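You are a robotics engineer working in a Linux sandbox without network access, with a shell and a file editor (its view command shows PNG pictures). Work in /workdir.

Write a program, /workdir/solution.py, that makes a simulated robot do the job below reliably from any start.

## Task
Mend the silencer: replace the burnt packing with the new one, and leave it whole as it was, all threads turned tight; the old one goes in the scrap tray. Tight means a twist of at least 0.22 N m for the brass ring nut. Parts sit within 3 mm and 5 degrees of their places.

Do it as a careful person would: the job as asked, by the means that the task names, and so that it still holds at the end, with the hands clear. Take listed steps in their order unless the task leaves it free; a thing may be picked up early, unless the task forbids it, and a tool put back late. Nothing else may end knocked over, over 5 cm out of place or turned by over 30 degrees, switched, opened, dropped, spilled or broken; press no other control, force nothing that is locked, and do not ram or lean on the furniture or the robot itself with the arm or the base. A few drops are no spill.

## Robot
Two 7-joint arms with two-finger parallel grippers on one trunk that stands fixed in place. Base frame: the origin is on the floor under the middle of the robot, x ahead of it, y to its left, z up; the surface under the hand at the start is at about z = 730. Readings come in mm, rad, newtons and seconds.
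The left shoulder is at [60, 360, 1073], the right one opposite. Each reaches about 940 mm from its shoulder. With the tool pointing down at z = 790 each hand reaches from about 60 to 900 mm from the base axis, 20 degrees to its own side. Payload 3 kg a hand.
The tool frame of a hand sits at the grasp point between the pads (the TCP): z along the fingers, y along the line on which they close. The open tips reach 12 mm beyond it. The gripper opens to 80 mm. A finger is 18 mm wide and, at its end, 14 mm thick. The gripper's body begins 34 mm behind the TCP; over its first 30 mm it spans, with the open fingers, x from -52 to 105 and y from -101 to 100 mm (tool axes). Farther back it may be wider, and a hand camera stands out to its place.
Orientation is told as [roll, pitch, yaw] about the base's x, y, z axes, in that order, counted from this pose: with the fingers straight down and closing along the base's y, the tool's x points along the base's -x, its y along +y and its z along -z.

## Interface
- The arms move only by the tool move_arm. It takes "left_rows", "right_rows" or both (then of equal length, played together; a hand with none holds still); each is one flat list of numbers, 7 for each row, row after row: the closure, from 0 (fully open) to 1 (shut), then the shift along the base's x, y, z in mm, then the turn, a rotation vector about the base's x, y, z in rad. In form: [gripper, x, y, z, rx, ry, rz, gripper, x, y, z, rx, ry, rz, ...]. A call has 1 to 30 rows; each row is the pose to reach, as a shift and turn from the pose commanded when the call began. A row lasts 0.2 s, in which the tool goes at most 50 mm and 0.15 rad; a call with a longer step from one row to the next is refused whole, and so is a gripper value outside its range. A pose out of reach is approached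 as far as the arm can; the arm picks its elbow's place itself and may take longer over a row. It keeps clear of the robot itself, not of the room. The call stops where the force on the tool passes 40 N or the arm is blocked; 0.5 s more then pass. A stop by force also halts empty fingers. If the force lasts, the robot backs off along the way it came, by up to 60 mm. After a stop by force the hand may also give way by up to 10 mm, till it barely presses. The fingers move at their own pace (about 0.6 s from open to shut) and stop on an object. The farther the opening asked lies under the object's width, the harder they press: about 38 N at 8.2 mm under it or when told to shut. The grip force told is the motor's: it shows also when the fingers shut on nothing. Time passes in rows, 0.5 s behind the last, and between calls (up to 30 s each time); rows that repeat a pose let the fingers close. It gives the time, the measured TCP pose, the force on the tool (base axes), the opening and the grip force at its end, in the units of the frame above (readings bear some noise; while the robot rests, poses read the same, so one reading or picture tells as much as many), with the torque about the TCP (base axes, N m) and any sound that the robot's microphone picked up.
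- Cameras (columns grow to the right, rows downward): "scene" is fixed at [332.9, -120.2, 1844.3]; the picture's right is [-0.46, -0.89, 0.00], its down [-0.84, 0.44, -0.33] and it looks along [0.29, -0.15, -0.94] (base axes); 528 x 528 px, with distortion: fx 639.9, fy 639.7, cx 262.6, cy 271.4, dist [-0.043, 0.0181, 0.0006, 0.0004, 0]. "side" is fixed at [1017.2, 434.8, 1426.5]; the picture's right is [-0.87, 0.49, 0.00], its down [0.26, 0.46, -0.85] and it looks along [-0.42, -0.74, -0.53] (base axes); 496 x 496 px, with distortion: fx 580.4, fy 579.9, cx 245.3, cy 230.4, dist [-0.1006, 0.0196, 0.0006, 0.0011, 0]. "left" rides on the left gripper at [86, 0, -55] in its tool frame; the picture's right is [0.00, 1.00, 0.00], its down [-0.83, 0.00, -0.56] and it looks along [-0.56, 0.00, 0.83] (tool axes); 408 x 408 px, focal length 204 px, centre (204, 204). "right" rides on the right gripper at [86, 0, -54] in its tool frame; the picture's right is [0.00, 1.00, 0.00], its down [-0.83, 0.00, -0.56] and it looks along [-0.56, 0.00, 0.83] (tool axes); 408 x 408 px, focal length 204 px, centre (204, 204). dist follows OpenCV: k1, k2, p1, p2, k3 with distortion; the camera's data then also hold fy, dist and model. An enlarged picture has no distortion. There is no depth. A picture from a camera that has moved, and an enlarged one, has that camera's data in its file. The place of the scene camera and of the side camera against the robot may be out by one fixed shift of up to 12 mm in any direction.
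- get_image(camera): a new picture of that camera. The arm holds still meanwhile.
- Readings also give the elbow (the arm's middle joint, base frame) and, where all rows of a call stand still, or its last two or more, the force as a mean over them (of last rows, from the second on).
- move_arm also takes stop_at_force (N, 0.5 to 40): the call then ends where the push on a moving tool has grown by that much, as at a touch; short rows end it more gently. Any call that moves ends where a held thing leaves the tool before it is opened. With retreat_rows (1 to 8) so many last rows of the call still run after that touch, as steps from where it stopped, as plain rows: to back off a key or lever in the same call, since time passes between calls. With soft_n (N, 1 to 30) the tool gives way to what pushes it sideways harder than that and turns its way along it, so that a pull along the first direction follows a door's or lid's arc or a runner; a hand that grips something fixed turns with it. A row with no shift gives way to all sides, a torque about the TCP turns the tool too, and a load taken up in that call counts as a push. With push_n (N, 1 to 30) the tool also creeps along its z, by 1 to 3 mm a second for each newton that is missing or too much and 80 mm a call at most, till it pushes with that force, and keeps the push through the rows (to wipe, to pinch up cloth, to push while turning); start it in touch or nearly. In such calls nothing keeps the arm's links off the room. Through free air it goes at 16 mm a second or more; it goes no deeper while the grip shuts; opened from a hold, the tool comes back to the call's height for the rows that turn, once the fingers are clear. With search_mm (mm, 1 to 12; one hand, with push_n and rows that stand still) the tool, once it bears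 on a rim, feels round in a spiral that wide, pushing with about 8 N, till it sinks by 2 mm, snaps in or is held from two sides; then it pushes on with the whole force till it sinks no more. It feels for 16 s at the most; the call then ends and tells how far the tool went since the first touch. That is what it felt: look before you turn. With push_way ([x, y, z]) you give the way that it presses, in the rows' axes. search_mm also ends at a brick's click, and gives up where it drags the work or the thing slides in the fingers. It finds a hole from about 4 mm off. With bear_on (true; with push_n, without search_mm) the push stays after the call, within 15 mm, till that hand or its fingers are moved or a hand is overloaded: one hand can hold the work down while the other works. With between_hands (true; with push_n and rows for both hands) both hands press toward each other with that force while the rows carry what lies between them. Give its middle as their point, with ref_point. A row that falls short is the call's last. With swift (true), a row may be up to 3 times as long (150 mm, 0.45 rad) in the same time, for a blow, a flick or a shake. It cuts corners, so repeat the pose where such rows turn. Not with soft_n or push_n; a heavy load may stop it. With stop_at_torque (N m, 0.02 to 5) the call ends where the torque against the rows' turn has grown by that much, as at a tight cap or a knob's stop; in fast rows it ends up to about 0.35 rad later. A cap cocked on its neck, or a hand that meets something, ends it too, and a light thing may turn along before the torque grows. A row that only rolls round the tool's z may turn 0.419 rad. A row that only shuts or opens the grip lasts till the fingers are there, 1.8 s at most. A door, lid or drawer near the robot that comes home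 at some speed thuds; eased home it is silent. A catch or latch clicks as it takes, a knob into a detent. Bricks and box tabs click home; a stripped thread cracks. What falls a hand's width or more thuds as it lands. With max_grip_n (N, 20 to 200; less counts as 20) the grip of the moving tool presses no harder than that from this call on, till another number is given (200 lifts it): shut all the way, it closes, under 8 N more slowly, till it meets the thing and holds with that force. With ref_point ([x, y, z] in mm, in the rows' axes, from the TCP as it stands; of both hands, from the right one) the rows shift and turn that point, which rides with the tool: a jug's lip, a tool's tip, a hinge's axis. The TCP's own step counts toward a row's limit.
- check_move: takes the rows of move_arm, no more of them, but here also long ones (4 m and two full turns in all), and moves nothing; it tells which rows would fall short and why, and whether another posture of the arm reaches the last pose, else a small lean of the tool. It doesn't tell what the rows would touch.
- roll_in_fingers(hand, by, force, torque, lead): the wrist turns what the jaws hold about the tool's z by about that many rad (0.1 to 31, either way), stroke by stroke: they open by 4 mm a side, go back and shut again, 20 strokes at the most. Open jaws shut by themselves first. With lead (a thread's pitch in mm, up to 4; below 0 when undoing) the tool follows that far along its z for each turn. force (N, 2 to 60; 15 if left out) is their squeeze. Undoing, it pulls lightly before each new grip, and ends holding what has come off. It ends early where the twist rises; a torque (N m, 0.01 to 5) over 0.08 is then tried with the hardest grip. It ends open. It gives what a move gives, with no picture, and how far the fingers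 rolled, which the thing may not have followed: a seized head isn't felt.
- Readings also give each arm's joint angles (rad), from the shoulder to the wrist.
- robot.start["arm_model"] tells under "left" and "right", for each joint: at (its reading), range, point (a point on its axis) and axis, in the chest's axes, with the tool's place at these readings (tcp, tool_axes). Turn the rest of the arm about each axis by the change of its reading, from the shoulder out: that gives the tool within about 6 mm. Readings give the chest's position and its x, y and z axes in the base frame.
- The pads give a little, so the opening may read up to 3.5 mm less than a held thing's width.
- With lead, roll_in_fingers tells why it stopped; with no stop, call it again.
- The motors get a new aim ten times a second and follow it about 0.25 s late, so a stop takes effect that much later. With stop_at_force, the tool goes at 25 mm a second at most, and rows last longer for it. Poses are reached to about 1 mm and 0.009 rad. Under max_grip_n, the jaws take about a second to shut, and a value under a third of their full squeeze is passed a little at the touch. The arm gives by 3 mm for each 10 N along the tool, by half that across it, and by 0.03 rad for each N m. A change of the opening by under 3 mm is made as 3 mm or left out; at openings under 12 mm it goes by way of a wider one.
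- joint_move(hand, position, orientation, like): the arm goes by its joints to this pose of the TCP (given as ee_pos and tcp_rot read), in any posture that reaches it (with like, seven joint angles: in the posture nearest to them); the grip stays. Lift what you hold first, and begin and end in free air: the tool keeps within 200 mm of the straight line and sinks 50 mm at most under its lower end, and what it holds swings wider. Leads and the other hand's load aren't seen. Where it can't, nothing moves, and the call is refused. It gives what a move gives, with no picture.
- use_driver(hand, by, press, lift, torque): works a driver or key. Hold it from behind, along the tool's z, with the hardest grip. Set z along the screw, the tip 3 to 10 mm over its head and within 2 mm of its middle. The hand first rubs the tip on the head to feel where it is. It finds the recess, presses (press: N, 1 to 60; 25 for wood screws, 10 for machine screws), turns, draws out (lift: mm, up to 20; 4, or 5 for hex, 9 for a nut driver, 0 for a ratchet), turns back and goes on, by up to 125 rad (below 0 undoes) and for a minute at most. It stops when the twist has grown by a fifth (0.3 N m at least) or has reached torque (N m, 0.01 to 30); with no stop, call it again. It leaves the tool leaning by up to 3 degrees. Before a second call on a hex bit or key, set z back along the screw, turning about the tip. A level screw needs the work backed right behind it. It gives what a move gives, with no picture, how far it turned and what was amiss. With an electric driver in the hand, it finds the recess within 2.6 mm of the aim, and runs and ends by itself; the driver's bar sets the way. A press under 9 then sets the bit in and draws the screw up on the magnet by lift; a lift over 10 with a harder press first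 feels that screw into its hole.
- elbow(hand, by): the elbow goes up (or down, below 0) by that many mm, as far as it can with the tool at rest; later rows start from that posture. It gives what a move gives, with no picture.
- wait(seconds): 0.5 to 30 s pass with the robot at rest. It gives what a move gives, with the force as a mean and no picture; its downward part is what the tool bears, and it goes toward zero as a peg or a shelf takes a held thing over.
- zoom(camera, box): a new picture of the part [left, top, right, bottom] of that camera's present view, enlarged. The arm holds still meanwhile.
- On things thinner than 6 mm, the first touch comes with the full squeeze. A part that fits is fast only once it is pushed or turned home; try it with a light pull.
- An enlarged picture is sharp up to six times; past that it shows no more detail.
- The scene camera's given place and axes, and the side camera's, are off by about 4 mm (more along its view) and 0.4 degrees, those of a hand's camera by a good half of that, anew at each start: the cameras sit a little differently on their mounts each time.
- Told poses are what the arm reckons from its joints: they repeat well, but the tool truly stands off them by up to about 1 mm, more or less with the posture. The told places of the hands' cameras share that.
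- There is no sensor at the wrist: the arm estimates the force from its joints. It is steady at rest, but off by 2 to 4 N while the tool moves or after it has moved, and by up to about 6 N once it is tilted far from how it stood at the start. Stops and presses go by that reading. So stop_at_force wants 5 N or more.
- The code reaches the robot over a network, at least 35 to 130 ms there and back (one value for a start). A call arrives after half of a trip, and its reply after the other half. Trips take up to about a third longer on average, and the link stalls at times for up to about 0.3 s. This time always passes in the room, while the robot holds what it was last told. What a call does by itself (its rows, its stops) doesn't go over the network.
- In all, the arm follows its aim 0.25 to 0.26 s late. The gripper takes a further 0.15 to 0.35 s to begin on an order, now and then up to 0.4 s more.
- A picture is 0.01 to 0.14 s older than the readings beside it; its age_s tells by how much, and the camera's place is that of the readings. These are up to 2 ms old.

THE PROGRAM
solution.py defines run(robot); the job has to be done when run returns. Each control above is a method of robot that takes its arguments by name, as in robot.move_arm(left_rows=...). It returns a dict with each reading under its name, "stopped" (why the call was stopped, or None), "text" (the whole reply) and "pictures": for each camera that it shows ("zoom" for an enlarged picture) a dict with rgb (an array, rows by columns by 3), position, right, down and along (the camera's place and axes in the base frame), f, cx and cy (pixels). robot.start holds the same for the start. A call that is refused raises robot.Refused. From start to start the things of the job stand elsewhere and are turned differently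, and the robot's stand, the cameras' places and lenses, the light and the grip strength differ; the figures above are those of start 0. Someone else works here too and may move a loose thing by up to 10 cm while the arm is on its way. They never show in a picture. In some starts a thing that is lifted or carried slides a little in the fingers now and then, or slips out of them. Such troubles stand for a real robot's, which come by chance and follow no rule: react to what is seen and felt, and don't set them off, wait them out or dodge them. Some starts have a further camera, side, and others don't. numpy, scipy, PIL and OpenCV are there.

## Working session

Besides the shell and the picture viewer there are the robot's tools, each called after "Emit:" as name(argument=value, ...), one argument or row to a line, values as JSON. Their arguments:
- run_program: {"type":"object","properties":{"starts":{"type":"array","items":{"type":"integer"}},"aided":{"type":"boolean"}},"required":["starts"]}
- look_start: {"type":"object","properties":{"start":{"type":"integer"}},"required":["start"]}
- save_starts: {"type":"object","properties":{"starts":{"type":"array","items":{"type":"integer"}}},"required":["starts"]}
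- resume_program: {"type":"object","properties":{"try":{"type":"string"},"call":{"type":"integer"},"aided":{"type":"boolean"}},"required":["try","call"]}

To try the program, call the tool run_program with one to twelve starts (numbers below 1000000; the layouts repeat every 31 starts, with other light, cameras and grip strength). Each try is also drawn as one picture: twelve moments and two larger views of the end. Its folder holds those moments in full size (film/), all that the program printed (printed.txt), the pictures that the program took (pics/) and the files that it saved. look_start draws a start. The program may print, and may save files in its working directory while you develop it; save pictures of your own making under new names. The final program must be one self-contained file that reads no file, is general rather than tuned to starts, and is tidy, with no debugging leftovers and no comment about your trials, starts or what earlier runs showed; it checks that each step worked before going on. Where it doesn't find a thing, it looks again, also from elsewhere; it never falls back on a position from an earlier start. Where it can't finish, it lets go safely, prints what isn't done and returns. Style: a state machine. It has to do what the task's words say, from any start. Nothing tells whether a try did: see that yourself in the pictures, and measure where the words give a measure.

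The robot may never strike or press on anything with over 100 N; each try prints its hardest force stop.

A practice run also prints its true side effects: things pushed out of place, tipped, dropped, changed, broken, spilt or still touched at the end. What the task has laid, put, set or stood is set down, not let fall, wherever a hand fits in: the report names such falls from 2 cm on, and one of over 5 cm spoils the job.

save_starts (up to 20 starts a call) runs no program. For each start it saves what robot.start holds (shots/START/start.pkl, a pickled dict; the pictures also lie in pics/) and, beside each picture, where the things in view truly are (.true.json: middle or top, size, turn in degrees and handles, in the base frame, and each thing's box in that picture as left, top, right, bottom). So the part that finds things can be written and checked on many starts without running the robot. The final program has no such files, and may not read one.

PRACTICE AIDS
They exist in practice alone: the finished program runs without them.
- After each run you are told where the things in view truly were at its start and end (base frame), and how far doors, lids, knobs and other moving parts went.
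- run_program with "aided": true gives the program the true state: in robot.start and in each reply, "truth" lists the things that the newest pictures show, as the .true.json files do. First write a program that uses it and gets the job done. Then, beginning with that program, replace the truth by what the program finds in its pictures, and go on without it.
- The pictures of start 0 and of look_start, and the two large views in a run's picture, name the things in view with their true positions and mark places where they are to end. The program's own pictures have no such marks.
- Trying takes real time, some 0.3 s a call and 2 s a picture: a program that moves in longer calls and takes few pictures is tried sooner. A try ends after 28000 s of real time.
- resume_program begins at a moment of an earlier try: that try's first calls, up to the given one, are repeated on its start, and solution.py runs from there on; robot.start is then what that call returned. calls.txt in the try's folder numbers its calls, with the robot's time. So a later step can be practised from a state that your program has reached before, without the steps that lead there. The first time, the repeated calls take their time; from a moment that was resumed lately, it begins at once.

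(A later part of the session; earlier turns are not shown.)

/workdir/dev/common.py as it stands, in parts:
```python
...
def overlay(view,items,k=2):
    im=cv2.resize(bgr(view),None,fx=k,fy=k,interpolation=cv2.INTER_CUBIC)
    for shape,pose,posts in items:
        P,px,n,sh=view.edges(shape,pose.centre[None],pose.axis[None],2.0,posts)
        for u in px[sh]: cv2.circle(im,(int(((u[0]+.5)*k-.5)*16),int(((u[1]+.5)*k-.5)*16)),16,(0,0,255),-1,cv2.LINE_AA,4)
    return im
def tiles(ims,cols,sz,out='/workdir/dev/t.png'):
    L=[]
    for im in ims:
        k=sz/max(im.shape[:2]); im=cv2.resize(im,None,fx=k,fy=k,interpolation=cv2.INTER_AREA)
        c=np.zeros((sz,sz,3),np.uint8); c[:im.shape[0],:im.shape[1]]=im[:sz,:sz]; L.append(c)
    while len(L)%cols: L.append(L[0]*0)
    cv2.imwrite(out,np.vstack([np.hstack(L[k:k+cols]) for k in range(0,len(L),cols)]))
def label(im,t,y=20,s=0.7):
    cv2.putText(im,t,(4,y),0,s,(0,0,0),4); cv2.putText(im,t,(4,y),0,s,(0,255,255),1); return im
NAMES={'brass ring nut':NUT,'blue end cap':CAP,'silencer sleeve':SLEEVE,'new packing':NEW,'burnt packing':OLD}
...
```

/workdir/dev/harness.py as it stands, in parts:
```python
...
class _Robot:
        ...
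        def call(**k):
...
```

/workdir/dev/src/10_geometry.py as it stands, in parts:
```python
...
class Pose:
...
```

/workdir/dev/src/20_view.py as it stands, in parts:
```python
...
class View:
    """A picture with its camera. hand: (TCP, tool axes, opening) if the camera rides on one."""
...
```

```bash
cd /workdir/runs/016_start0; cat > /workdir/dev/lg.sh <<'EOF'
#!/bin/bash
# lg.sh run from to : compact log
awk -v a=$2 -v b=$3 '$1>=a && $1<=b' /workdir/runs/$1/log.txt | sed -e 's/move_arm//; s/, /,/g; s/ {} / /; s/  */ /g; s/.max_grip_n.: 40.0/G/; s/.stop_at_force.: /F/; s/; the commanded pose.*//; s/stopped in row/row/; s/ (right hand)//; s/ (left hand)//' | grep -v "zoom {\|get_image {" | cut -c1-${4:-190}
EOF
chmod +x /workdir/dev/lg.sh; /workdir/dev/lg.sh 016_start0 6 135
```

```text
6 10s 11 [646.2,-275.8,1079.8] [0.0,0.003,0.145] F [0.0,-0.3,0.4] w 80.0 q7 0.01 el [182.0,-347.0,1376.0] 
8 10s fit ring nut sup 0.93 n 283 [761.9,-257.5,731.0] lean 0.0 ERR [1.9,-2.5,1.0] 0 tint 0.80
8 10s == calibrate None None
9 14s 17 [762.0,-257.4,1001.8] [0.002,0.0,2.046] F [-1.1,0.8,-1.0] w 80.0 q7 -1.799 el [302.0,-357.0,1293.0] 
11 19s 20 [761.6,-257.1,981.4] [0.002,0.0,-0.487] F [-0.3,0.4,0.3] w 80.0 q7 0.602 el [298.0,-316.0,1292.0] 
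12 22s 12 [761.9,-257.5,972.0] [0.001,-0.002,-1.754] F [0.8,0.1,-0.1] w 80.0 q7 1.799 el [298.0,-293.0,1287.0] 
14 25s 12 [712.3,-264.9,1036.4] [0.005,-0.002,-0.557] F [0.0,0.7,0.0] w 80.0 q7 0.668 el [246.0,-323.0,1339.0] 
16 27s 8 [762.0,-257.7,966.3] [0.005,0.002,0.147] F [0.2,-0.4,0.1] w 80.0 q7 -0.009 el [303.0,-323.0,1288.0] 
17 27s fit ring nut sup 0.89 n 1016 [760.2,-256.2,730.5] lean 0.0 ERR [0.2,-1.2,0.5] 0 tint 0.90 mount [1.912,2.228,0.896,0.002,-0.001,0.001]
18 30s 1 {G} [762.0,-257.6,966.4] [0.005,0.002,0.145] F [0.2,-0.4,0.0] w 0.0 q7 -0.009 el [303.0,-323.0,1288.0] 
19 31s 3 [760.1,-256.3,954.7] [0.0,-0.003,0.185] F [-0.2,0.2,0.5] w 0.0 q7 -0.04 el [304.0,-323.0,1287.0] 
20 32s 3 [760.0,-256.5,950.6] [0.0,-0.004,0.15] F [-0.3,1.4,-0.6] w 0.0 q7 -0.009 el [305.0,-322.0,1286.0] 
21 33s 3 [760.3,-256.2,953.9] [0.005,0.004,0.176] F [0.3,1.2,-0.9] w 0.0 q7 -0.035 el [305.0,-323.0,1285.0] 
22 34s 3 [760.7,-255.9,950.4] [-0.002,0.007,0.143] F [0.2,0.1,-0.2] w 0.0 q7 0.0 el [307.0,-322.0,1284.0] 
23 36s 3 [759.7,-255.9,954.7] [0.002,-0.002,0.181] F [1.4,-0.5,-1.1] w 0.0 q7 -0.038 el [304.0,-323.0,1287.0] 
24 37s 3 [759.8,-255.7,950.6] [0.002,-0.002,0.147] F [0.9,0.0,-0.2] w 0.0 q7 -0.005 el [305.0,-322.0,1286.0] 
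25 40s 19 {F6.0} [760.1,-255.9,938.4] [0.002,-0.002,0.147] F [0.9,1.6,0.5] w 0.0 q7 -0.005 el [308.0,-322.0,1282.0] row 14: TOUCH
26 42s 7 [759.9,-256.1,978.3] [0.002,-0.002,0.147] F [1.5,0.7,-0.9] w 0.0 q7 -0.005 el [299.0,-323.0,1293.0] 
27 44s 1 {G} [759.9,-256.1,978.3] [0.002,-0.002,0.147] F [1.5,0.7,-0.9] w 79.9 q7 -0.005 el [299.0,-323.0,1293.0] 
27 44s fit ring nut sup 0.90 n 996 [760.2,-256.1,730.4] lean 0.0 ERR [0.2,-1.1,0.4] 0 tint 0.90 mount [1.921,2.249,1.028,0.002,-0.002,0.001]
27 44s == map_bench None None
27 44s == decide None None
27 44s == search new packing None
28 48s 7 [660.4,-271.2,1080.4] [0.002,-0.004,0.147] F [1.2,0.7,0.2] w 79.9 q7 -0.002 el [193.0,-340.0,1371.0] 
29 48s fit new packing sup 0.92 n 367 [775.6,-178.0,786.9] lean 0.1 ERR [-0.4,-1.0,0.9] 0 tint 0.82
30 54s 9 [774.5,-175.1,957.2] [0.0,0.002,0.246] F [0.4,0.1,-0.3] w 79.9 q7 0.021 el [322.0,-296.0,1258.0] 
32 54s fit new packing sup 0.87 n 361 [775.3,-178.7,788.3] lean 0.1 ERR [-0.7,-1.7,2.3] 0 tint 0.85
32 54s fit new packing sup 0.87 n 361 [775.3,-178.7,788.2] lean 0.0 ERR [-0.7,-1.7,2.2] 0 tint 0.85
33 54s == decide new packing None
33 54s == unscrew ring nut bench
34 57s 9 [760.4,-256.5,959.2] [0.001,0.0,-0.64] F [1.3,0.6,-0.9] w 79.9 q7 0.74 el [301.0,-309.0,1287.0] 
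35 58s 1 {G} [760.4,-256.4,959.2] [0.001,0.0,-0.64] F [1.3,0.6,-0.9] w 57.9 q7 0.74 el [301.0,-309.0,1287.0] 
36 61s 10 {F10.0} [759.9,-256.2,924.3] [0.001,0.0,-0.64] F [-0.8,0.4,-0.3] w 57.9 q7 0.737 el [310.0,-307.0,1277.0] 
37 62s 3 [759.7,-256.2,928.0] [0.0,0.0,-0.6] F [0.5,0.2,-1.3] w 57.9 q7 0.7 el [309.0,-308.0,1278.0] 
38 63s 3 [759.8,-256.2,924.8] [0.002,0.0,-0.641] F [0.5,1.4,0.1] w 57.9 q7 0.737 el [310.0,-307.0,1277.0] 
39 125s roll_in_fingers 0 {'hand': 'right','by': -12.566370614359172,'force': 30,'lead': -1.5} [760.1,-255.1,926.7] [0.003,0.003,2.484] F [0.0,-0.3,0.1] w 54.1 q7 -2.162 el [320.0,-373.0,127
40 130s 20 [760.3,-255.4,930.3] [0.002,0.007,-0.017] F [0.6,0.6,-0.9] w 54.1 q7 0.161 el [311.0,-322.0,1278.0] 
41 132s 7 [760.0,-255.9,931.1] [0.004,0.0,-0.637] F [0.5,0.2,-0.8] w 54.1 q7 0.738 el [308.0,-310.0,1279.0] 
42 133s 3 [759.9,-255.5,931.1] [0.004,0.0,-0.597] F [1.7,-0.4,-0.1] w 54.1 q7 0.702 el [308.0,-310.0,1279.0] 
43 134s 3 [760.0,-256.2,927.1] [0.004,0.0,-0.637] F [0.6,-0.2,0.2] w 54.1 q7 0.738 el [309.0,-309.0,1278.0] 
44 188s roll_in_fingers 0 {'hand': 'right','by': -12.566370614359172,'force': 30,'lead': -1.5} [760.9,-255.6,929.5] [0.012,-0.002,2.51] F [0.1,0.8,-1.7] w 54.1 q7 -2.189 el [321.0,-373.0,126
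45 193s 20 [760.4,-255.3,932.6] [0.005,0.005,-0.012] F [1.8,0.2,-1.1] w 54.1 q7 0.155 el [311.0,-323.0,1279.0] 
46 195s 7 [760.5,-256.2,933.5] [0.002,0.0,-0.641] F [0.5,0.6,0.0] w 54.1 q7 0.745 el [308.0,-310.0,1279.0] 
47 196s 3 [760.5,-256.1,933.4] [0.002,0.0,-0.602] F [1.1,-0.5,-1.1] w 54.1 q7 0.709 el [308.0,-311.0,1280.0] 
48 197s 3 [760.3,-256.0,929.2] [0.002,0.0,-0.634] F [1.1,0.5,-0.5] w 54.1 q7 0.738 el [309.0,-310.0,1278.0] 
49 207s roll_in_fingers 0 {'hand': 'right','by': -12.566370614359172,'force': 30,'lead': -1.5} [760.0,-256.4,934.9] [-0.003,-0.001,-2.553] F [0.3,0.6,-1.9] w 34.9 q7 -3.328 el [323.0,-402.0,
49 207s == lift ring nut bench
50 209s 7 {F25.0} [759.7,-256.0,959.7] [-0.003,-0.001,-2.553] F [0.8,0.4,-2.4] w 34.8 q7 -3.339 el [317.0,-400.0,1271.0] 
51 209s fit ring nut sup 0.87 n 116 [760.9,-256.2,955.2] lean 0.3 ERR [0.9,-1.2,1.2] 0 tint 1.00
51 209s == carry ring nut bench
52 209s check_move right hand would fall short: row 10,11,12 (row 10: joint 7 at its end (1 is at the shoulder); short by 8.0 mm and 2.217 rad; another postu
53 209s check_move right hand would fall short: row 10,11,12 (row 10: joint 7 at its end (1 is at the shoulder); short by 8.0 mm and 2.251 rad; another postu
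54 209s check_move right hand would fall short: row 9,10,11,12 (row 9: joint 7 at its end (1 is at the shoulder); short by 8.0 mm and 2.339 rad; another pos
55 209s check_move right hand would fall short: row 9,10,11,12 (row 9: joint 7 at its end (1 is at the shoulder); short by 8.0 mm and 2.374 rad; another pos
56 209s check_move right hand would fall short: row 11,12 (row 11: joint 7 at its end (1 is at the shoulder); short by 7.0 mm and 2.164 rad; another posture o
57 209s check_move right hand would fall short: row 10,11,12 (row 10: joint 7 at its end (1 is at the shoulder); short by 8.0 mm and 2.513 rad; another postu
58 209s check_move right hand would fall short: row 9,10,11,12 (row 9: joint 7 at its end (1 is at the shoulder); short by 7.0 mm and 2.129 rad; another pos
59 209s check_move right hand would fall short: row 9,10,11,12 (row 9: joint 7 at its end (1 is at the shoulder); short by 8.0 mm and 2.164 rad; another pos
60 209s check_move right hand would fall short: row 11,12 (row 11: joint 7 at its end (1 is at the shoulder); short by 8.0 mm and 2.409 rad; another posture o
61 209s check_move right hand would fall short: row 10,11,12 (row 10: joint 7 at its end (1 is at the shoulder); short by 8.0 mm and 2.321 rad; another postu
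62 209s check_move right hand would fall short: row 11,12 (row 11: joint 7 at its end (1 is at the shoulder); short by 8.0 mm and 2.461 rad; another posture o
63 209s check_move right hand would fall short: row 8,9,10,11,12 (row 8: joint 7 at its end (1 is at the shoulder); short by 8.0 mm and 2.321 rad; another 
64 209s check_move right hand would fall short: row 9,10,11,12 (row 9: joint 2,7 at its end (1 is at the shoulder); short by 10.0 mm and 2.426 rad; another
65 209s check_move right hand would fall short: row 8,9,10,11,12 (row 8: joint 2,7 at its end (1 is at the shoulder); short by 9.0 mm and 2.356 rad; anoth
67 216s 20 [678.3,-315.2,912.8] [0.0,-0.002,1.81] F [2.5,0.7,-0.3] w 34.8 q7 -1.607 el [263.0,-384.0,1328.0] 
68 219s 14 [637.0,-345.2,797.7] [0.004,0.003,0.838] F [0.4,0.5,-1.1] w 34.8 q7 -0.728 el [293.0,-373.0,1301.0] 
68 219s == align ring nut bench
69 219s fit ring nut sup 0.90 n 114 [636.3,-347.0,793.2] lean 0.1 ERR [0.3,-1.0,1.2] 0 tint 1.00
70 221s 3 [636.7,-343.9,802.1] [0.003,0.002,0.878] F [1.2,0.6,-2.0] w 34.8 q7 -0.761 el [291.0,-374.0,1304.0] 
71 222s 3 [636.6,-343.7,797.6] [0.003,0.002,0.838] F [1.3,-0.2,-0.8] w 34.8 q7 -0.726 el [293.0,-373.0,1301.0] 
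72 223s 3 [636.5,-344.0,802.4] [0.003,0.002,0.878] F [0.8,1.1,-2.2] w 34.8 q7 -0.761 el [291.0,-374.0,1304.0] 
73 224s 3 [636.5,-343.9,798.4] [0.004,0.002,0.843] F [1.8,0.9,-1.7] w 34.8 q7 -0.73 el [293.0,-373.0,1302.0] 
74 225s 3 [637.0,-344.4,801.5] [0.003,0.002,0.869] F [0.1,0.5,-1.5] w 34.8 q7 -0.754 el [291.0,-374.0,1303.0] 
75 227s 3 [636.9,-344.3,797.0] [0.004,0.002,0.834] F [0.6,0.8,-1.2] w 34.8 q7 -0.723 el [294.0,-373.0,1301.0] 
75 227s == set_down ring nut bench
76 232s 26 {F7.0} [637.5,-344.6,742.3] [0.0,0.0,0.834] F [1.0,-0.4,-0.4] w 34.8 q7 -0.705 el [322.0,-373.0,1268.0] row 25: TOUCH
76 232s == release ring nut bench
77 233s 1 {G} [637.5,-344.6,742.3] [0.0,0.0,0.834] F [1.1,-0.2,-0.2] w 57.8 q7 -0.705 el [322.0,-373.0,1268.0] 
78 236s 8 [637.6,-344.3,792.4] [0.0,0.0,0.834] F [1.4,0.4,-0.6] w 57.8 q7 -0.719 el [296.0,-373.0,1298.0] 
79 236s fit ring nut sup 0.82 n 165 [637.3,-345.9,737.2] lean 0.8 ERR [0.3,-0.9,0.2] 0 tint 1.00
79 236s fit ring nut sup 0.82 n 165 [637.0,-346.2,737.6] lean 0.0 ERR [0.0,-1.2,0.6] 0 tint 1.00
79 236s == decide ring nut bench
79 236s == reach end cap bench
82 242s 1 {G} [637.6,-344.4,792.3] [0.0,0.002,0.834] F [1.4,0.4,-0.5] w 79.8 q7 -0.719 el [296.0,-373.0,1298.0] 
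83 244s 11 [759.9,-255.7,955.8] [-0.002,0.001,0.15] F [0.4,0.5,-0.5] w 79.8 q7 0.021 el [305.0,-330.0,1286.0] 
84 244s fit end cap sup 0.92 n 137 [760.3,-256.1,900.1] lean 0.3 ERR [0.3,-1.1,0.1] 0 tint 1.00
84 244s fit end cap sup 0.61 n 211 [760.2,-256.1,903.1] lean 179.9 ERR [0.2,-1.1,3.1] 0 tint 1.00
84 244s fit end cap sup 0.88 n 137 [760.2,-256.1,900.2] lean 0.0 ERR [0.2,-1.1,0.2] 0 tint 1.00
84 244s == grasp end cap bench
85 246s 1 {G} [759.8,-255.8,955.8] [-0.002,0.001,0.152] F [0.4,0.4,-0.5] w 79.8 q7 0.021 el [305.0,-330.0,1286.0] 
86 247s 3 [760.5,-256.1,959.7] [-0.002,0.001,0.187] F [0.6,0.9,-1.3] w 79.8 q7 -0.014 el [305.0,-331.0,1287.0] 
87 248s 3 [760.6,-256.1,955.9] [-0.002,0.002,0.152] F [1.0,0.6,-0.2] w 79.8 q7 0.019 el [306.0,-330.0,1286.0] 
88 249s 3 [759.9,-256.4,959.7] [0.005,-0.002,0.183] F [0.2,0.6,-0.2] w 79.8 q7 -0.016 el [304.0,-332.0,1288.0] 
89 250s 3 [759.9,-255.8,955.4] [0.005,-0.004,0.145] F [0.5,0.2,-1.1] w 79.8 q7 0.023 el [305.0,-331.0,1287.0] 
90 252s 3 [759.9,-256.4,959.4] [-0.002,0.004,0.183] F [0.5,0.0,-1.1] w 79.8 q7 -0.01 el [305.0,-331.0,1287.0] 
91 253s 3 [760.1,-256.4,956.3] [-0.002,0.004,0.148] F [-0.7,0.4,0.0] w 79.8 q7 0.021 el [306.0,-330.0,1286.0] 
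92 256s 12 {F7.0} [760.3,-255.9,910.2] [-0.002,0.004,0.148] F [0.9,1.0,0.6] w 79.8 q7 0.024 el [318.0,-329.0,1271.0] 
93 258s 1 {G} [760.1,-255.7,910.3] [-0.002,0.004,0.148] F [0.7,1.9,0.4] w 55.9 q7 0.024 el [318.0,-329.0,1271.0] 
93 258s == lift end cap bench
94 261s 14 {F25.0} [760.7,-256.4,967.6] [-0.002,0.004,0.148] F [-0.3,0.8,-1.1] w 55.9 q7 0.021 el [304.0,-331.0,1289.0] 
95 261s fit end cap sup 0.82 n 166 [760.9,-257.1,957.8] lean 0.1 ERR [-0.1,-1.1,0.8] 0 tint 0.96
95 261s == carry end cap bench
97 266s 16 [707.7,-417.6,806.6] [-0.003,0.012,0.035] F [-0.1,0.4,-1.3] w 55.9 q7 -0.12 el [322.0,-382.0,1266.0] 
97 266s == align end cap bench
98 266s fit end cap sup 0.80 n 169 [707.6,-418.5,796.8] lean 0.4 ERR [0.6,-1.5,0.8] 0 tint 0.85
99 267s 3 [707.9,-417.4,810.7] [-0.003,0.012,0.07] F [0.6,1.4,-1.1] w 55.9 q7 -0.15 el [321.0,-383.0,1268.0] 
100 268s 3 [708.0,-417.3,806.6] [-0.004,0.012,0.035] F [0.4,0.9,-0.1] w 55.9 q7 -0.12 el [322.0,-382.0,1266.0] 
101 270s 3 [707.7,-417.5,810.5] [0.0,0.0,0.07] F [0.9,-0.2,-0.4] w 55.9 q7 -0.155 el [320.0,-384.0,1269.0] 
102 271s 3 [707.9,-417.0,806.7] [0.0,0.0,0.035] F [-0.1,0.3,-0.7] w 55.9 q7 -0.124 el [322.0,-383.0,1267.0] 
103 272s 3 [708.2,-417.2,810.4] [0.003,0.007,0.07] F [0.3,-0.5,-2.2] w 55.9 q7 -0.159 el [321.0,-384.0,1268.0] 
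104 273s 3 [708.1,-417.0,806.7] [0.003,0.007,0.035] F [0.0,-0.6,-0.4] w 55.9 q7 -0.127 el [322.0,-383.0,1267.0] 
104 273s == set_down end cap bench
105 279s 26 {F7.0} [708.8,-417.1,751.0] [0.002,0.005,0.035] F [0.7,1.1,3.4] w 55.9 q7 -0.126 el [343.0,-384.0,1234.0] 
105 279s == release end cap bench
106 280s 1 {G} [708.8,-417.0,751.0] [0.0,0.005,0.035] F [-0.3,0.1,-1.2] w 78.9 q7 -0.126 el [343.0,-384.0,1234.0] 
107 282s 8 [708.4,-417.3,798.3] [0.0,0.005,0.035] F [0.6,0.1,-1.0] w 78.9 q7 -0.126 el [325.0,-383.0,1262.0] 
108 282s fit end cap sup 0.91 n 185 [708.4,-418.0,741.7] lean 0.2 ERR [-0.6,-1.0,0.7] 0 tint 1.00
108 282s fit end cap sup 0.54 n 246 [708.5,-418.0,744.6] lean 179.7 ERR [-0.5,-1.0,3.6] 0 tint 0.99
108 282s fit end cap sup 0.91 n 183 [708.5,-418.0,741.6] lean 0.0 ERR [-0.5,-1.0,0.6] 0 tint 1.00
108 282s == decide end cap bench
108 282s == reach sleeve bench
111 288s 1 {G} [708.4,-417.3,798.2] [0.0,0.005,0.035] F [0.6,0.1,-0.9] w 78.9 q7 -0.126 el [325.0,-383.0,1262.0] 
112 291s 10 [760.7,-256.2,942.6] [0.002,0.002,0.146] F [0.3,1.3,0.0] w 78.9 q7 0.023 el [309.0,-331.0,1282.0] 
113 291s fit sleeve sup 0.92 n 377 [760.2,-256.3,832.1] lean 0.3 ERR [0.2,-1.3,0.1] 0 tint 0.42
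113 291s fit sleeve sup 0.86 n 377 [760.3,-256.3,832.3] lean 0.0 ERR [0.3,-1.3,0.3] 0 tint 0.00
113 291s == decide sleeve bench
113 291s == search sleeve bench
114 294s 8 [661.2,-271.0,1080.5] [0.002,0.002,0.146] F [0.5,-0.2,0.0] w 78.9 q7 0.009 el [195.0,-343.0,1370.0] 
115 294s fit sleeve sup 0.69 n 409 [794.9,84.1,758.1] lean 91.2 ERR [34.9,339.1,-73.9] 0 tint 0.83
116 300s 15 [734.7,48.8,857.3] [-0.002,0.0,0.539] F [1.0,0.3,-1.5] w 78.9 q7 0.065 el [339.0,-207.0,1148.0] 
118 300s fit sleeve sup 0.48 n 380 [789.2,123.3,753.7] lean 91.0 ERR [29.2,378.3,-78.3] 0 tint 0.88
119 300s fit sleeve sup 0.47 n 414 [788.9,89.7,754.3] lean 89.9 ERR [28.9,344.7,-77.7] 0 tint 0.79
120 300s fit sleeve sup 0.45 n 280 [789.0,65.2,754.1] lean 89.2 ERR [29.0,320.2,-77.9] 0 tint 0.69
120 300s fit sleeve sup 0.77 n 409 [794.1,63.3,760.0] lean 91.2 ERR [34.1,318.3,-72.0] 0 tint 0.82
121 304s 5 [742.9,30.2,857.0] [0.002,0.002,0.517] F [1.3,0.2,0.2] w 78.9 q7 0.059 el [342.0,-216.0,1153.0] 
123 304s fit sleeve sup 0.47 n 380 [788.5,97.2,755.7] lean 90.3 ERR [28.5,352.2,-76.3] 0 tint 0.86
124 304s fit sleeve sup 0.43 n 320 [788.6,64.2,755.8] lean 88.5 ERR [28.6,319.2,-76.2] 0 tint 0.82
125 304s fit sleeve sup 0.27 n 411 [833.0,71.2,756.8] lean 88.9 ERR [73.0,326.2,-75.2] 0 tint 0.48
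125 304s fit sleeve sup 0.63 n 416 [792.9,101.9,757.5] lean 88.9 ERR [32.9,356.9,-74.5] 0 tint 0.66
126 307s 5 [722.6,66.5,857.2] [0.002,0.002,0.571] F [-0.1,0.1,-1.5] w 78.9 q7 0.061 el [335.0,-201.0,1150.0] 
128 307s fit sleeve sup 0.48 n 414 [790.6,111.6,750.9] lean 90.7 ERR [30.6,366.6,-81.1] 0 tint 0.50
129 307s fit sleeve sup 0.46 n 383 [790.1,142.1,751.2] lean 92.2 ERR [30.1,397.1,-80.8] 0 tint 0.51
130 307s fit sleeve sup 0.48 n 282 [782.2,74.7,758.1] lean 76.6 ERR [22.2,329.7,-73.9] 0 tint 0.66
130 307s fit sleeve sup 0.54 n 413 [743.5,90.9,759.3] lean 86.9 ERR [-16.5,345.9,-72.7] 0 tint 0.76
131 310s 4 [719.9,73.1,857.4] [0.002,0.003,0.579] F [-0.2,-0.6,0.1] w 78.9 q7 0.061 el [334.0,-197.0,1146.0] 
133 315s 21 [330.0,-200.5,1179.9] [-0.002,0.0,0.003] F [1.2,0.3,-1.7] w 78.9 q7 0.438 el [-100.0,-411.0,1353.0] 
134 315s fit sleeve sup 0.89 n 427 [761.2,-255.5,828.9] lean 1.1 ERR [1.2,-0.5,-3.1] 0 tint 0.83
135 321s 17 [760.3,-256.3,967.9] [0.0,0.002,0.142] F [0.6,0.4,-0.3] w 78.9 q7 0.003 el [302.0,-324.0,1290.0] 
```

```bash
/workdir/dev/lg.sh 016_start0 136 200 170 | grep -v " 3 \[" | head -80
```

```text
137 321s fit sleeve sup 0.57 n 382 [759.6,-256.5,839.7] lean 1.2 ERR [-0.4,-1.5,7.7] 0 tint 0.96
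137 321s fit sleeve sup 0.80 n 377 [759.2,-256.5,835.1] lean 0.0 ERR [-0.8,-1.5,3.1] 0 tint 0.84
138 321s == decide sleeve bench
138 321s == reach sleeve bench
141 326s 1 {G} [760.1,-256.3,967.9] [0.0,0.002,0.142] F [0.6,0.3,-0.3] w 78.9 q7 0.005 el [302.0,-324.0,1290.0] 
143 328s fit sleeve sup 0.89 n 377 [760.1,-256.4,832.0] lean 0.3 ERR [0.1,-1.4,0.0] 0 tint 0.83
143 328s fit sleeve sup 0.85 n 377 [760.2,-256.3,832.3] lean 0.0 ERR [0.2,-1.3,0.3] 0 tint 0.00
143 328s == decide sleeve bench
143 328s == search sleeve bench
144 330s 7 [660.0,-271.2,1080.4] [0.0,0.002,0.142] F [0.3,-0.4,-1.0] w 78.9 q7 0.007 el [194.0,-340.0,1370.0] 
145 330s fit sleeve sup 0.67 n 409 [794.6,83.2,758.3] lean 92.0 ERR [34.6,338.2,-73.7] 0 tint 0.85
146 338s 15 [735.6,48.9,857.4] [0.003,0.005,0.541] F [1.8,1.0,-0.6] w 78.9 q7 0.044 el [338.0,-204.0,1146.0] 
148 338s fit sleeve sup 0.48 n 381 [789.2,123.8,753.8] lean 90.9 ERR [29.2,378.8,-78.2] 0 tint 0.89
149 338s fit sleeve sup 0.36 n 423 [825.8,58.8,758.5] lean 101.5 ERR [65.8,313.8,-73.5] 0 tint 0.29
150 338s fit sleeve sup 0.50 n 282 [789.0,65.2,754.2] lean 89.6 ERR [29.0,320.2,-77.8] 0 tint 0.75
150 338s fit sleeve sup 0.75 n 409 [794.8,63.5,758.4] lean 92.3 ERR [34.8,318.5,-73.6] 0 tint 0.84
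151 341s 5 [743.1,30.0,857.4] [0.001,0.0,0.518] F [1.2,0.0,-1.0] w 78.9 q7 0.042 el [340.0,-213.0,1153.0] 
153 341s fit sleeve sup 0.47 n 382 [788.2,93.6,756.0] lean 89.6 ERR [28.2,348.6,-76.0] 0 tint 0.83
154 341s fit sleeve sup 0.49 n 274 [787.7,65.1,756.5] lean 87.2 ERR [27.7,320.1,-75.5] 0 tint 0.87
155 341s fit sleeve sup 0.31 n 413 [833.3,67.3,755.4] lean 90.6 ERR [73.3,322.3,-76.6] 0 tint 0.30
155 341s fit sleeve sup 0.64 n 413 [794.8,101.0,757.6] lean 92.9 ERR [34.8,356.0,-74.4] 0 tint 0.68
156 344s 5 [727.7,62.1,857.3] [0.0,0.004,0.564] F [-0.3,1.5,-0.3] w 78.9 q7 0.044 el [335.0,-199.0,1145.0] 
158 344s fit sleeve sup 0.44 n 395 [789.8,122.7,752.2] lean 90.7 ERR [29.8,377.7,-79.8] 0 tint 0.88
159 344s fit sleeve sup 0.42 n 372 [788.4,143.2,753.3] lean 94.2 ERR [28.4,398.2,-78.7] 0 tint 0.60
160 344s fit sleeve sup 0.52 n 398 [789.6,89.0,752.6] lean 90.3 ERR [29.6,344.0,-79.4] 0 tint 0.63
161 344s == decide sleeve bench
161 344s == reach burnt packing tray
164 350s 1 {G} [727.6,62.1,857.3] [0.0,0.004,0.566] F [-0.3,1.5,-0.3] w 78.9 q7 0.044 el [335.0,-199.0,1145.0] 
165 355s 23 [760.0,-256.1,932.7] [0.0,0.953,2.764] F [1.2,1.3,0.5] w 78.9 q7 -0.941 el [276.0,-289.0,1308.0] 
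166 355s fit burnt packing sup 0.66 n 165 [759.4,-254.9,833.5] lean 1.3 ERR [-0.6,0.1,2.5] 0 tint 0.94
166 355s fit burnt packing sup 0.65 n 165 [760.2,-255.7,833.5] lean 0.0 ERR [0.2,-0.7,2.5] 0 tint 0.96
166 355s == grasp burnt packing tray
167 356s 1 {G} [760.0,-256.1,932.8] [-0.002,0.951,2.763] F [1.2,1.3,0.6] w 71.9 q7 -0.941 el [275.0,-289.0,1308.0] 
170 362s 14 {F7.0} [759.9,-255.6,877.5] [-0.002,0.951,2.764] F [0.4,1.8,2.0] w 71.9 q7 -0.766 el [298.0,-279.0,1281.0] 
171 363s 1 {G} [760.1,-255.6,877.6] [-0.002,0.949,2.766] F [1.4,2.3,1.8] w 56.8 q7 -0.771 el [299.0,-280.0,1281.0] 
171 363s !! setback the fingers didn't close on the burnt packing
171 363s == recover burnt packing tray
172 366s wait 0 {'seconds': 1.5} [760.1,-255.6,877.6] [0.0,0.949,2.766] F [1.4,2.2,1.7] w 56.8 q7 -0.771 el [299.0,-280.0,1281.0] 
173 367s 1 {G} [760.1,-255.6,877.6] [0.0,0.949,2.766] F [1.3,2.3,1.7] w 71.8 q7 -0.771 el [298.0,-280.0,1281.0] 
174 369s 8 [760.4,-256.2,927.5] [0.0,0.949,2.766] F [0.5,1.4,1.0] w 71.8 q7 -0.929 el [278.0,-289.0,1306.0] 
175 370s 1 {G} [760.4,-256.2,927.4] [0.0,0.949,2.766] F [0.5,1.5,1.0] w 79.8 q7 -0.929 el [278.0,-289.0,1306.0] 
175 370s == decide burnt packing tray
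175 370s == reach burnt packing tray
178 374s 1 {G} [760.4,-256.2,927.4] [0.0,0.949,2.766] F [0.4,1.5,0.9] w 79.8 q7 -0.929 el [278.0,-289.0,1306.0] 
179 378s 20 [760.0,-255.0,937.8] [-0.063,-0.059,0.387] F [0.6,-0.3,-0.3] w 79.8 q7 -0.194 el [300.0,-321.0,1291.0] 
180 380s 4 [760.5,-255.6,938.5] [0.0,0.0,0.145] F [0.9,-0.1,0.2] w 79.8 q7 -0.005 el [309.0,-320.0,1281.0] 
181 380s fit burnt packing sup 0.48 n 284 [762.4,-251.4,836.3] lean 0.1 ERR [2.4,3.6,5.3] 0 tint 0.30
181 380s fit burnt packing sup 0.46 n 284 [762.3,-251.4,836.6] lean 0.0 ERR [2.3,3.6,5.6] 0 tint 0.29
181 380s == decide burnt packing tray
181 380s == search burnt packing tray
182 383s 8 [661.4,-270.4,1080.2] [0.0,0.0,0.145] F [1.2,0.4,-2.2] w 79.8 q7 0.0 el [194.0,-339.0,1370.0] 
183 383s fit burnt packing sup 0.63 n 339 [802.2,82.6,753.5] lean 92.6 ERR [42.2,337.6,-77.5] 0 tint 0.79
184 388s 15 [740.1,48.9,850.1] [0.002,0.004,0.535] F [0.4,-0.6,-0.9] w 79.8 q7 0.04 el [339.0,-202.0,1133.0] 
186 388s fit burnt packing sup 0.53 n 318 [796.8,107.7,751.5] lean 90.2 ERR [36.8,362.7,-79.5] 0 tint 0.72
187 388s fit burnt packing sup 0.52 n 306 [796.9,119.7,751.2] lean 91.0 ERR [36.9,374.7,-79.8] 0 tint 0.76
188 388s fit burnt packing sup 0.50 n 280 [796.2,79.1,752.0] lean 87.1 ERR [36.2,334.1,-79.0] 0 tint 0.52
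189 388s == decide burnt packing tray
189 388s == reach burnt packing tray
189 388s == reach sleeve bench
189 388s == reach burnt packing bench
189 388s == reach sleeve bench
189 388s == reach burnt packing bench
189 388s == reach sleeve bench
189 388s == reach burnt packing bench
189 388s == reach sleeve bench
189 388s == reach burnt packing bench
189 388s == reach sleeve bench
189 388s == reach burnt packing bench
189 388s == reach sleeve bench
189 388s == reach burnt packing bench
189 388s == reach sleeve bench
189 388s == reach burnt packing bench
189 388s == reach sleeve bench
189 388s == reach burnt packing bench
189 388s == reach sleeve bench
189 388s == reach burnt packing bench
189 388s == reach sleeve bench
189 388s == give_up burnt packing bench
190 420s 1 {G} [740.0,48.7,850.2] [0.002,0.004,0.535] F [0.5,-0.7,-0.7] w 79.8 q7 0.04 el [339.0,-202.0,1133.0] 
191 423s 8 [740.4,48.8,900.6] [0.002,0.004,0.535] F [0.7,-0.3,-0.5] w 79.8 q7 0.038 el [335.0,-204.0,1153.0] 
```

```bash
cd /workdir/dev; cat > ov.py <<'EOF'
# ov.py run call[,call...] : overlays of the last fit at these calls
from common import *
SH={s.name:s for s in NAMES.values()}
def load(run):
    return pickle.load(open(glob.glob(f'/workdir/runs/{run}*/shots.pkl')[0],'rb'))
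def view(D,call):
    k=[k for k in D['views'] if k[0]==call][-1]; d=D['views'][k]
    return View(d['pic'],d['hand'],d['mount'],d['tone'])
if __name__=='__main__':
    ims=[]; a=sys.argv[1:]
    sz=int(a.pop(0)[1:]) if a[0][0]=='s' else 400
    for run,calls in zip(a[::2],a[1::2]):
        D=load(run)
        for c in calls.split(','):
            raw=c.endswith('r'); c=int(c.strip('r'))
            v=view(D,c); F=[f for f in D['fits'] if f['call']==c][-1:]
            im=overlay(v,[] if raw else [(SH[f['part']],Pose(f['found'][0]+f['h']*f['found'][1],f['found'][1]),f['posts']) for f in F])
            ims.append(label(im,f'{run} {c} '+' '.join('%.2f'%f['support'] for f in F),30,1))
    tiles(ims,min(len(ims),max(1,1600//sz)),sz)
EOF
python3 ov.py s400 016 32,113,120,136r,137,$(grep "fit burnt" ../runs/016_start0/log.txt | head -1 | cut -d' ' -f1),7r,114r
```

```text
Traceback (most recent call last):
  File "/workdir/dev/ov.py", line 16, in <module>
    v=view(D,c); F=[f for f in D['fits'] if f['call']==c][-1:]
  File "/workdir/dev/ov.py", line 7, in view
    k=[k for k in D['views'] if k[0]==call][-1]; d=D['views'][k]
      ~~~~~~~~~~~~~~~~~~~~~~~~~~~~~~~~~~~~~^^^^
IndexError: list index out of range
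```

```bash
cd /workdir/dev; python3 ov.py s400 016 32,113,120,136r,137,166,7r,114r
```

```text
Traceback (most recent call last):
  File "/workdir/dev/ov.py", line 16, in <module>
    v=view(D,c); F=[f for f in D['fits'] if f['call']==c][-1:]
  File "/workdir/dev/ov.py", line 7, in view
    k=[k for k in D['views'] if k[0]==call][-1]; d=D['views'][k]
      ~~~~~~~~~~~~~~~~~~~~~~~~~~~~~~~~~~~~~^^^^
IndexError: list index out of range
```

View /workdir/dev/t.png

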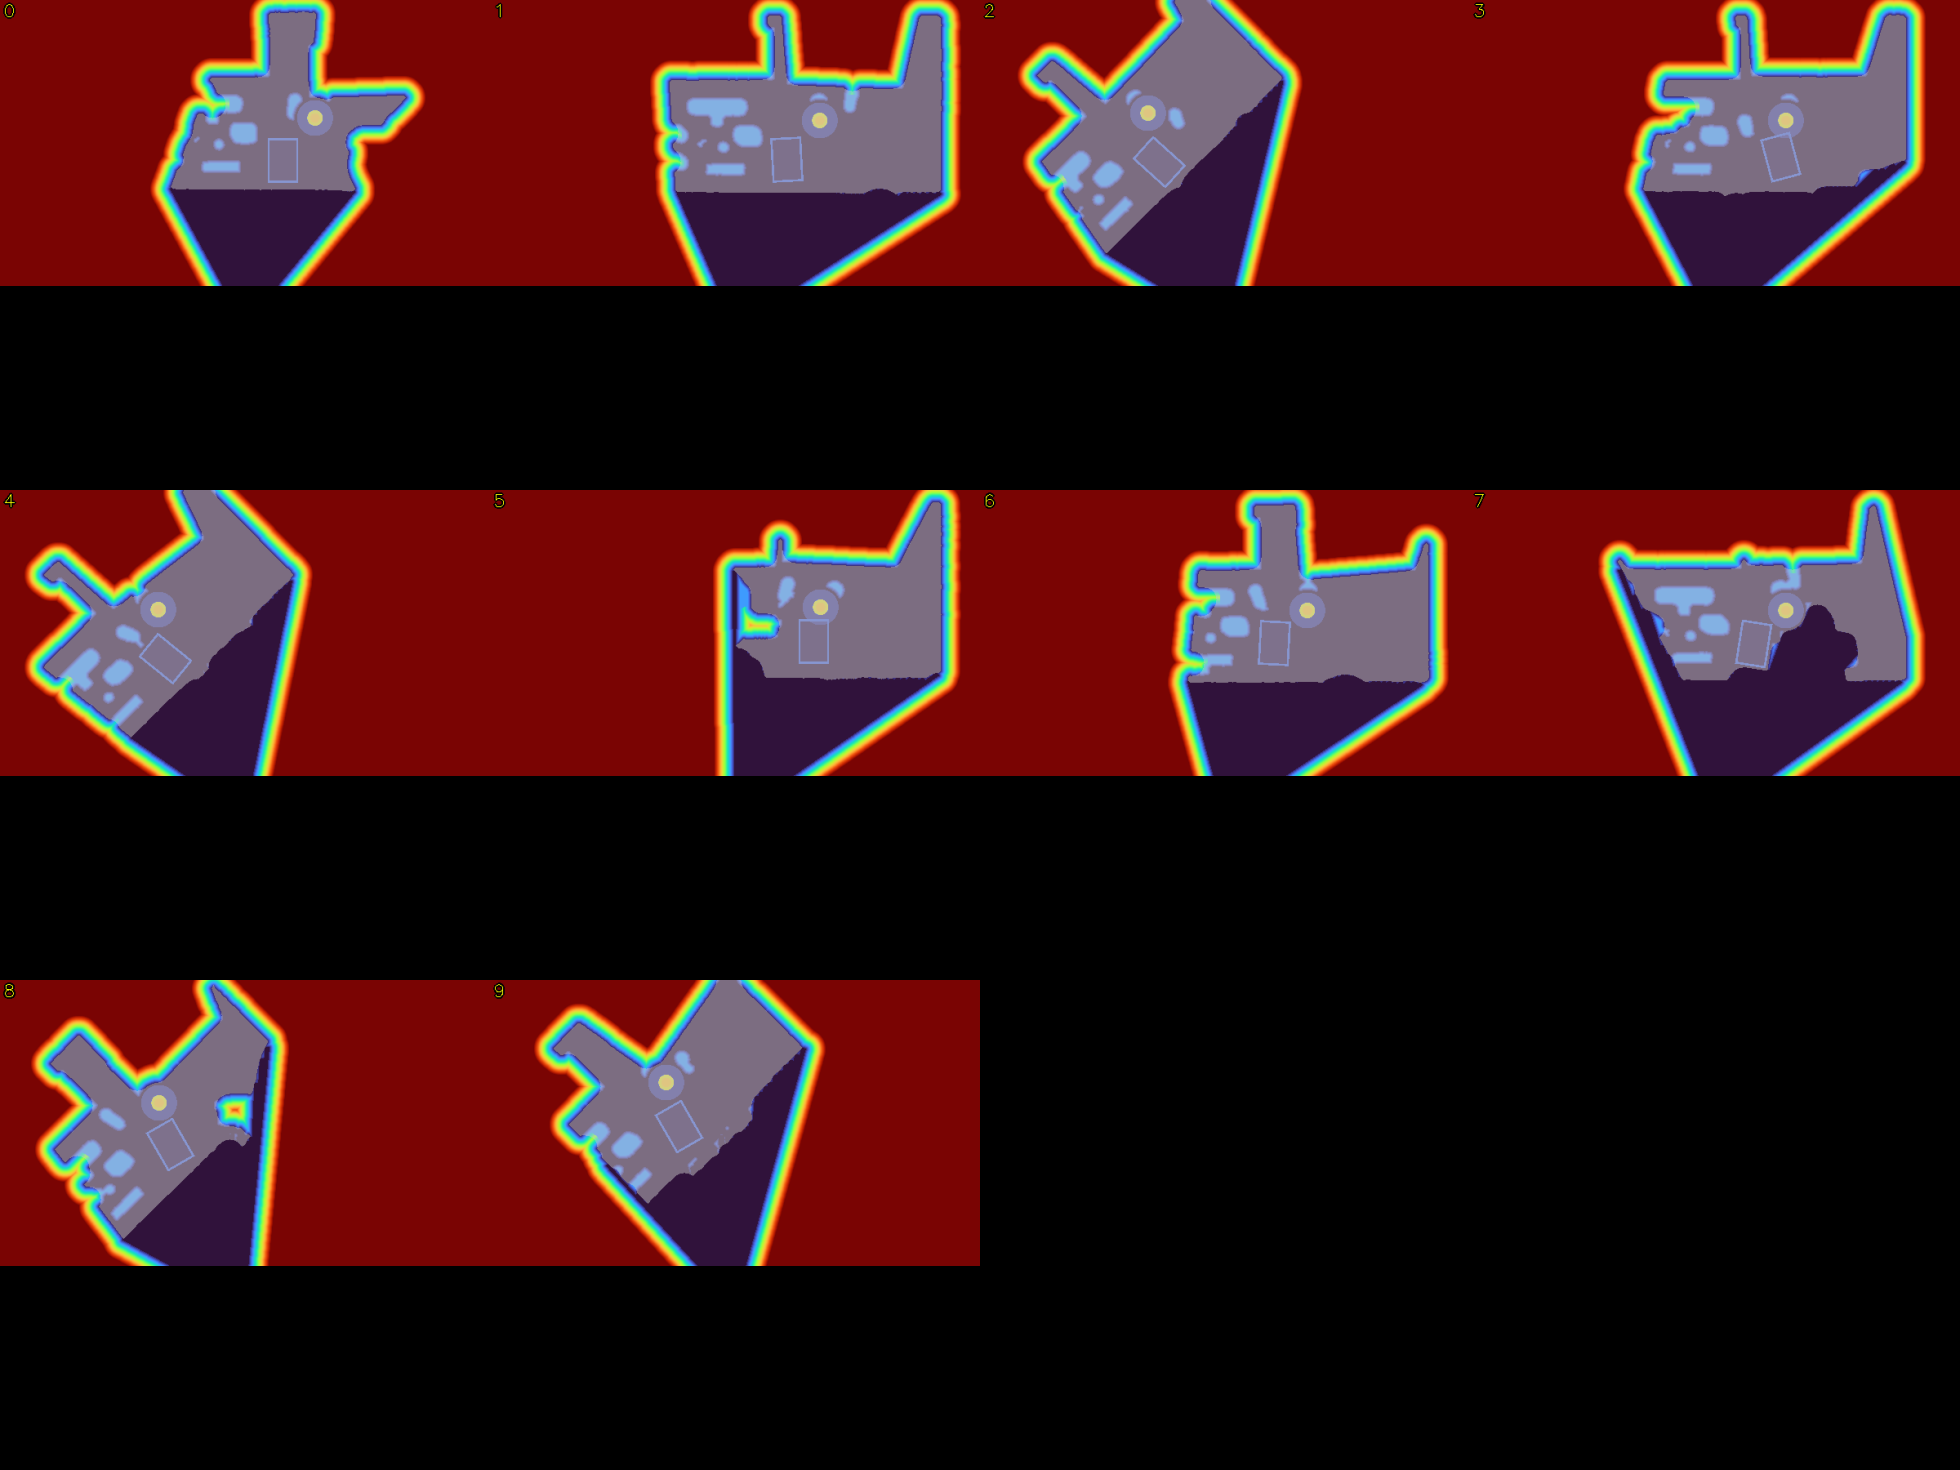

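```bash
cd /workdir/dev; python3 ov.py s400 016 32,113,120,136r,137,166,7r,115r && echo ok
```

```text
ok
```

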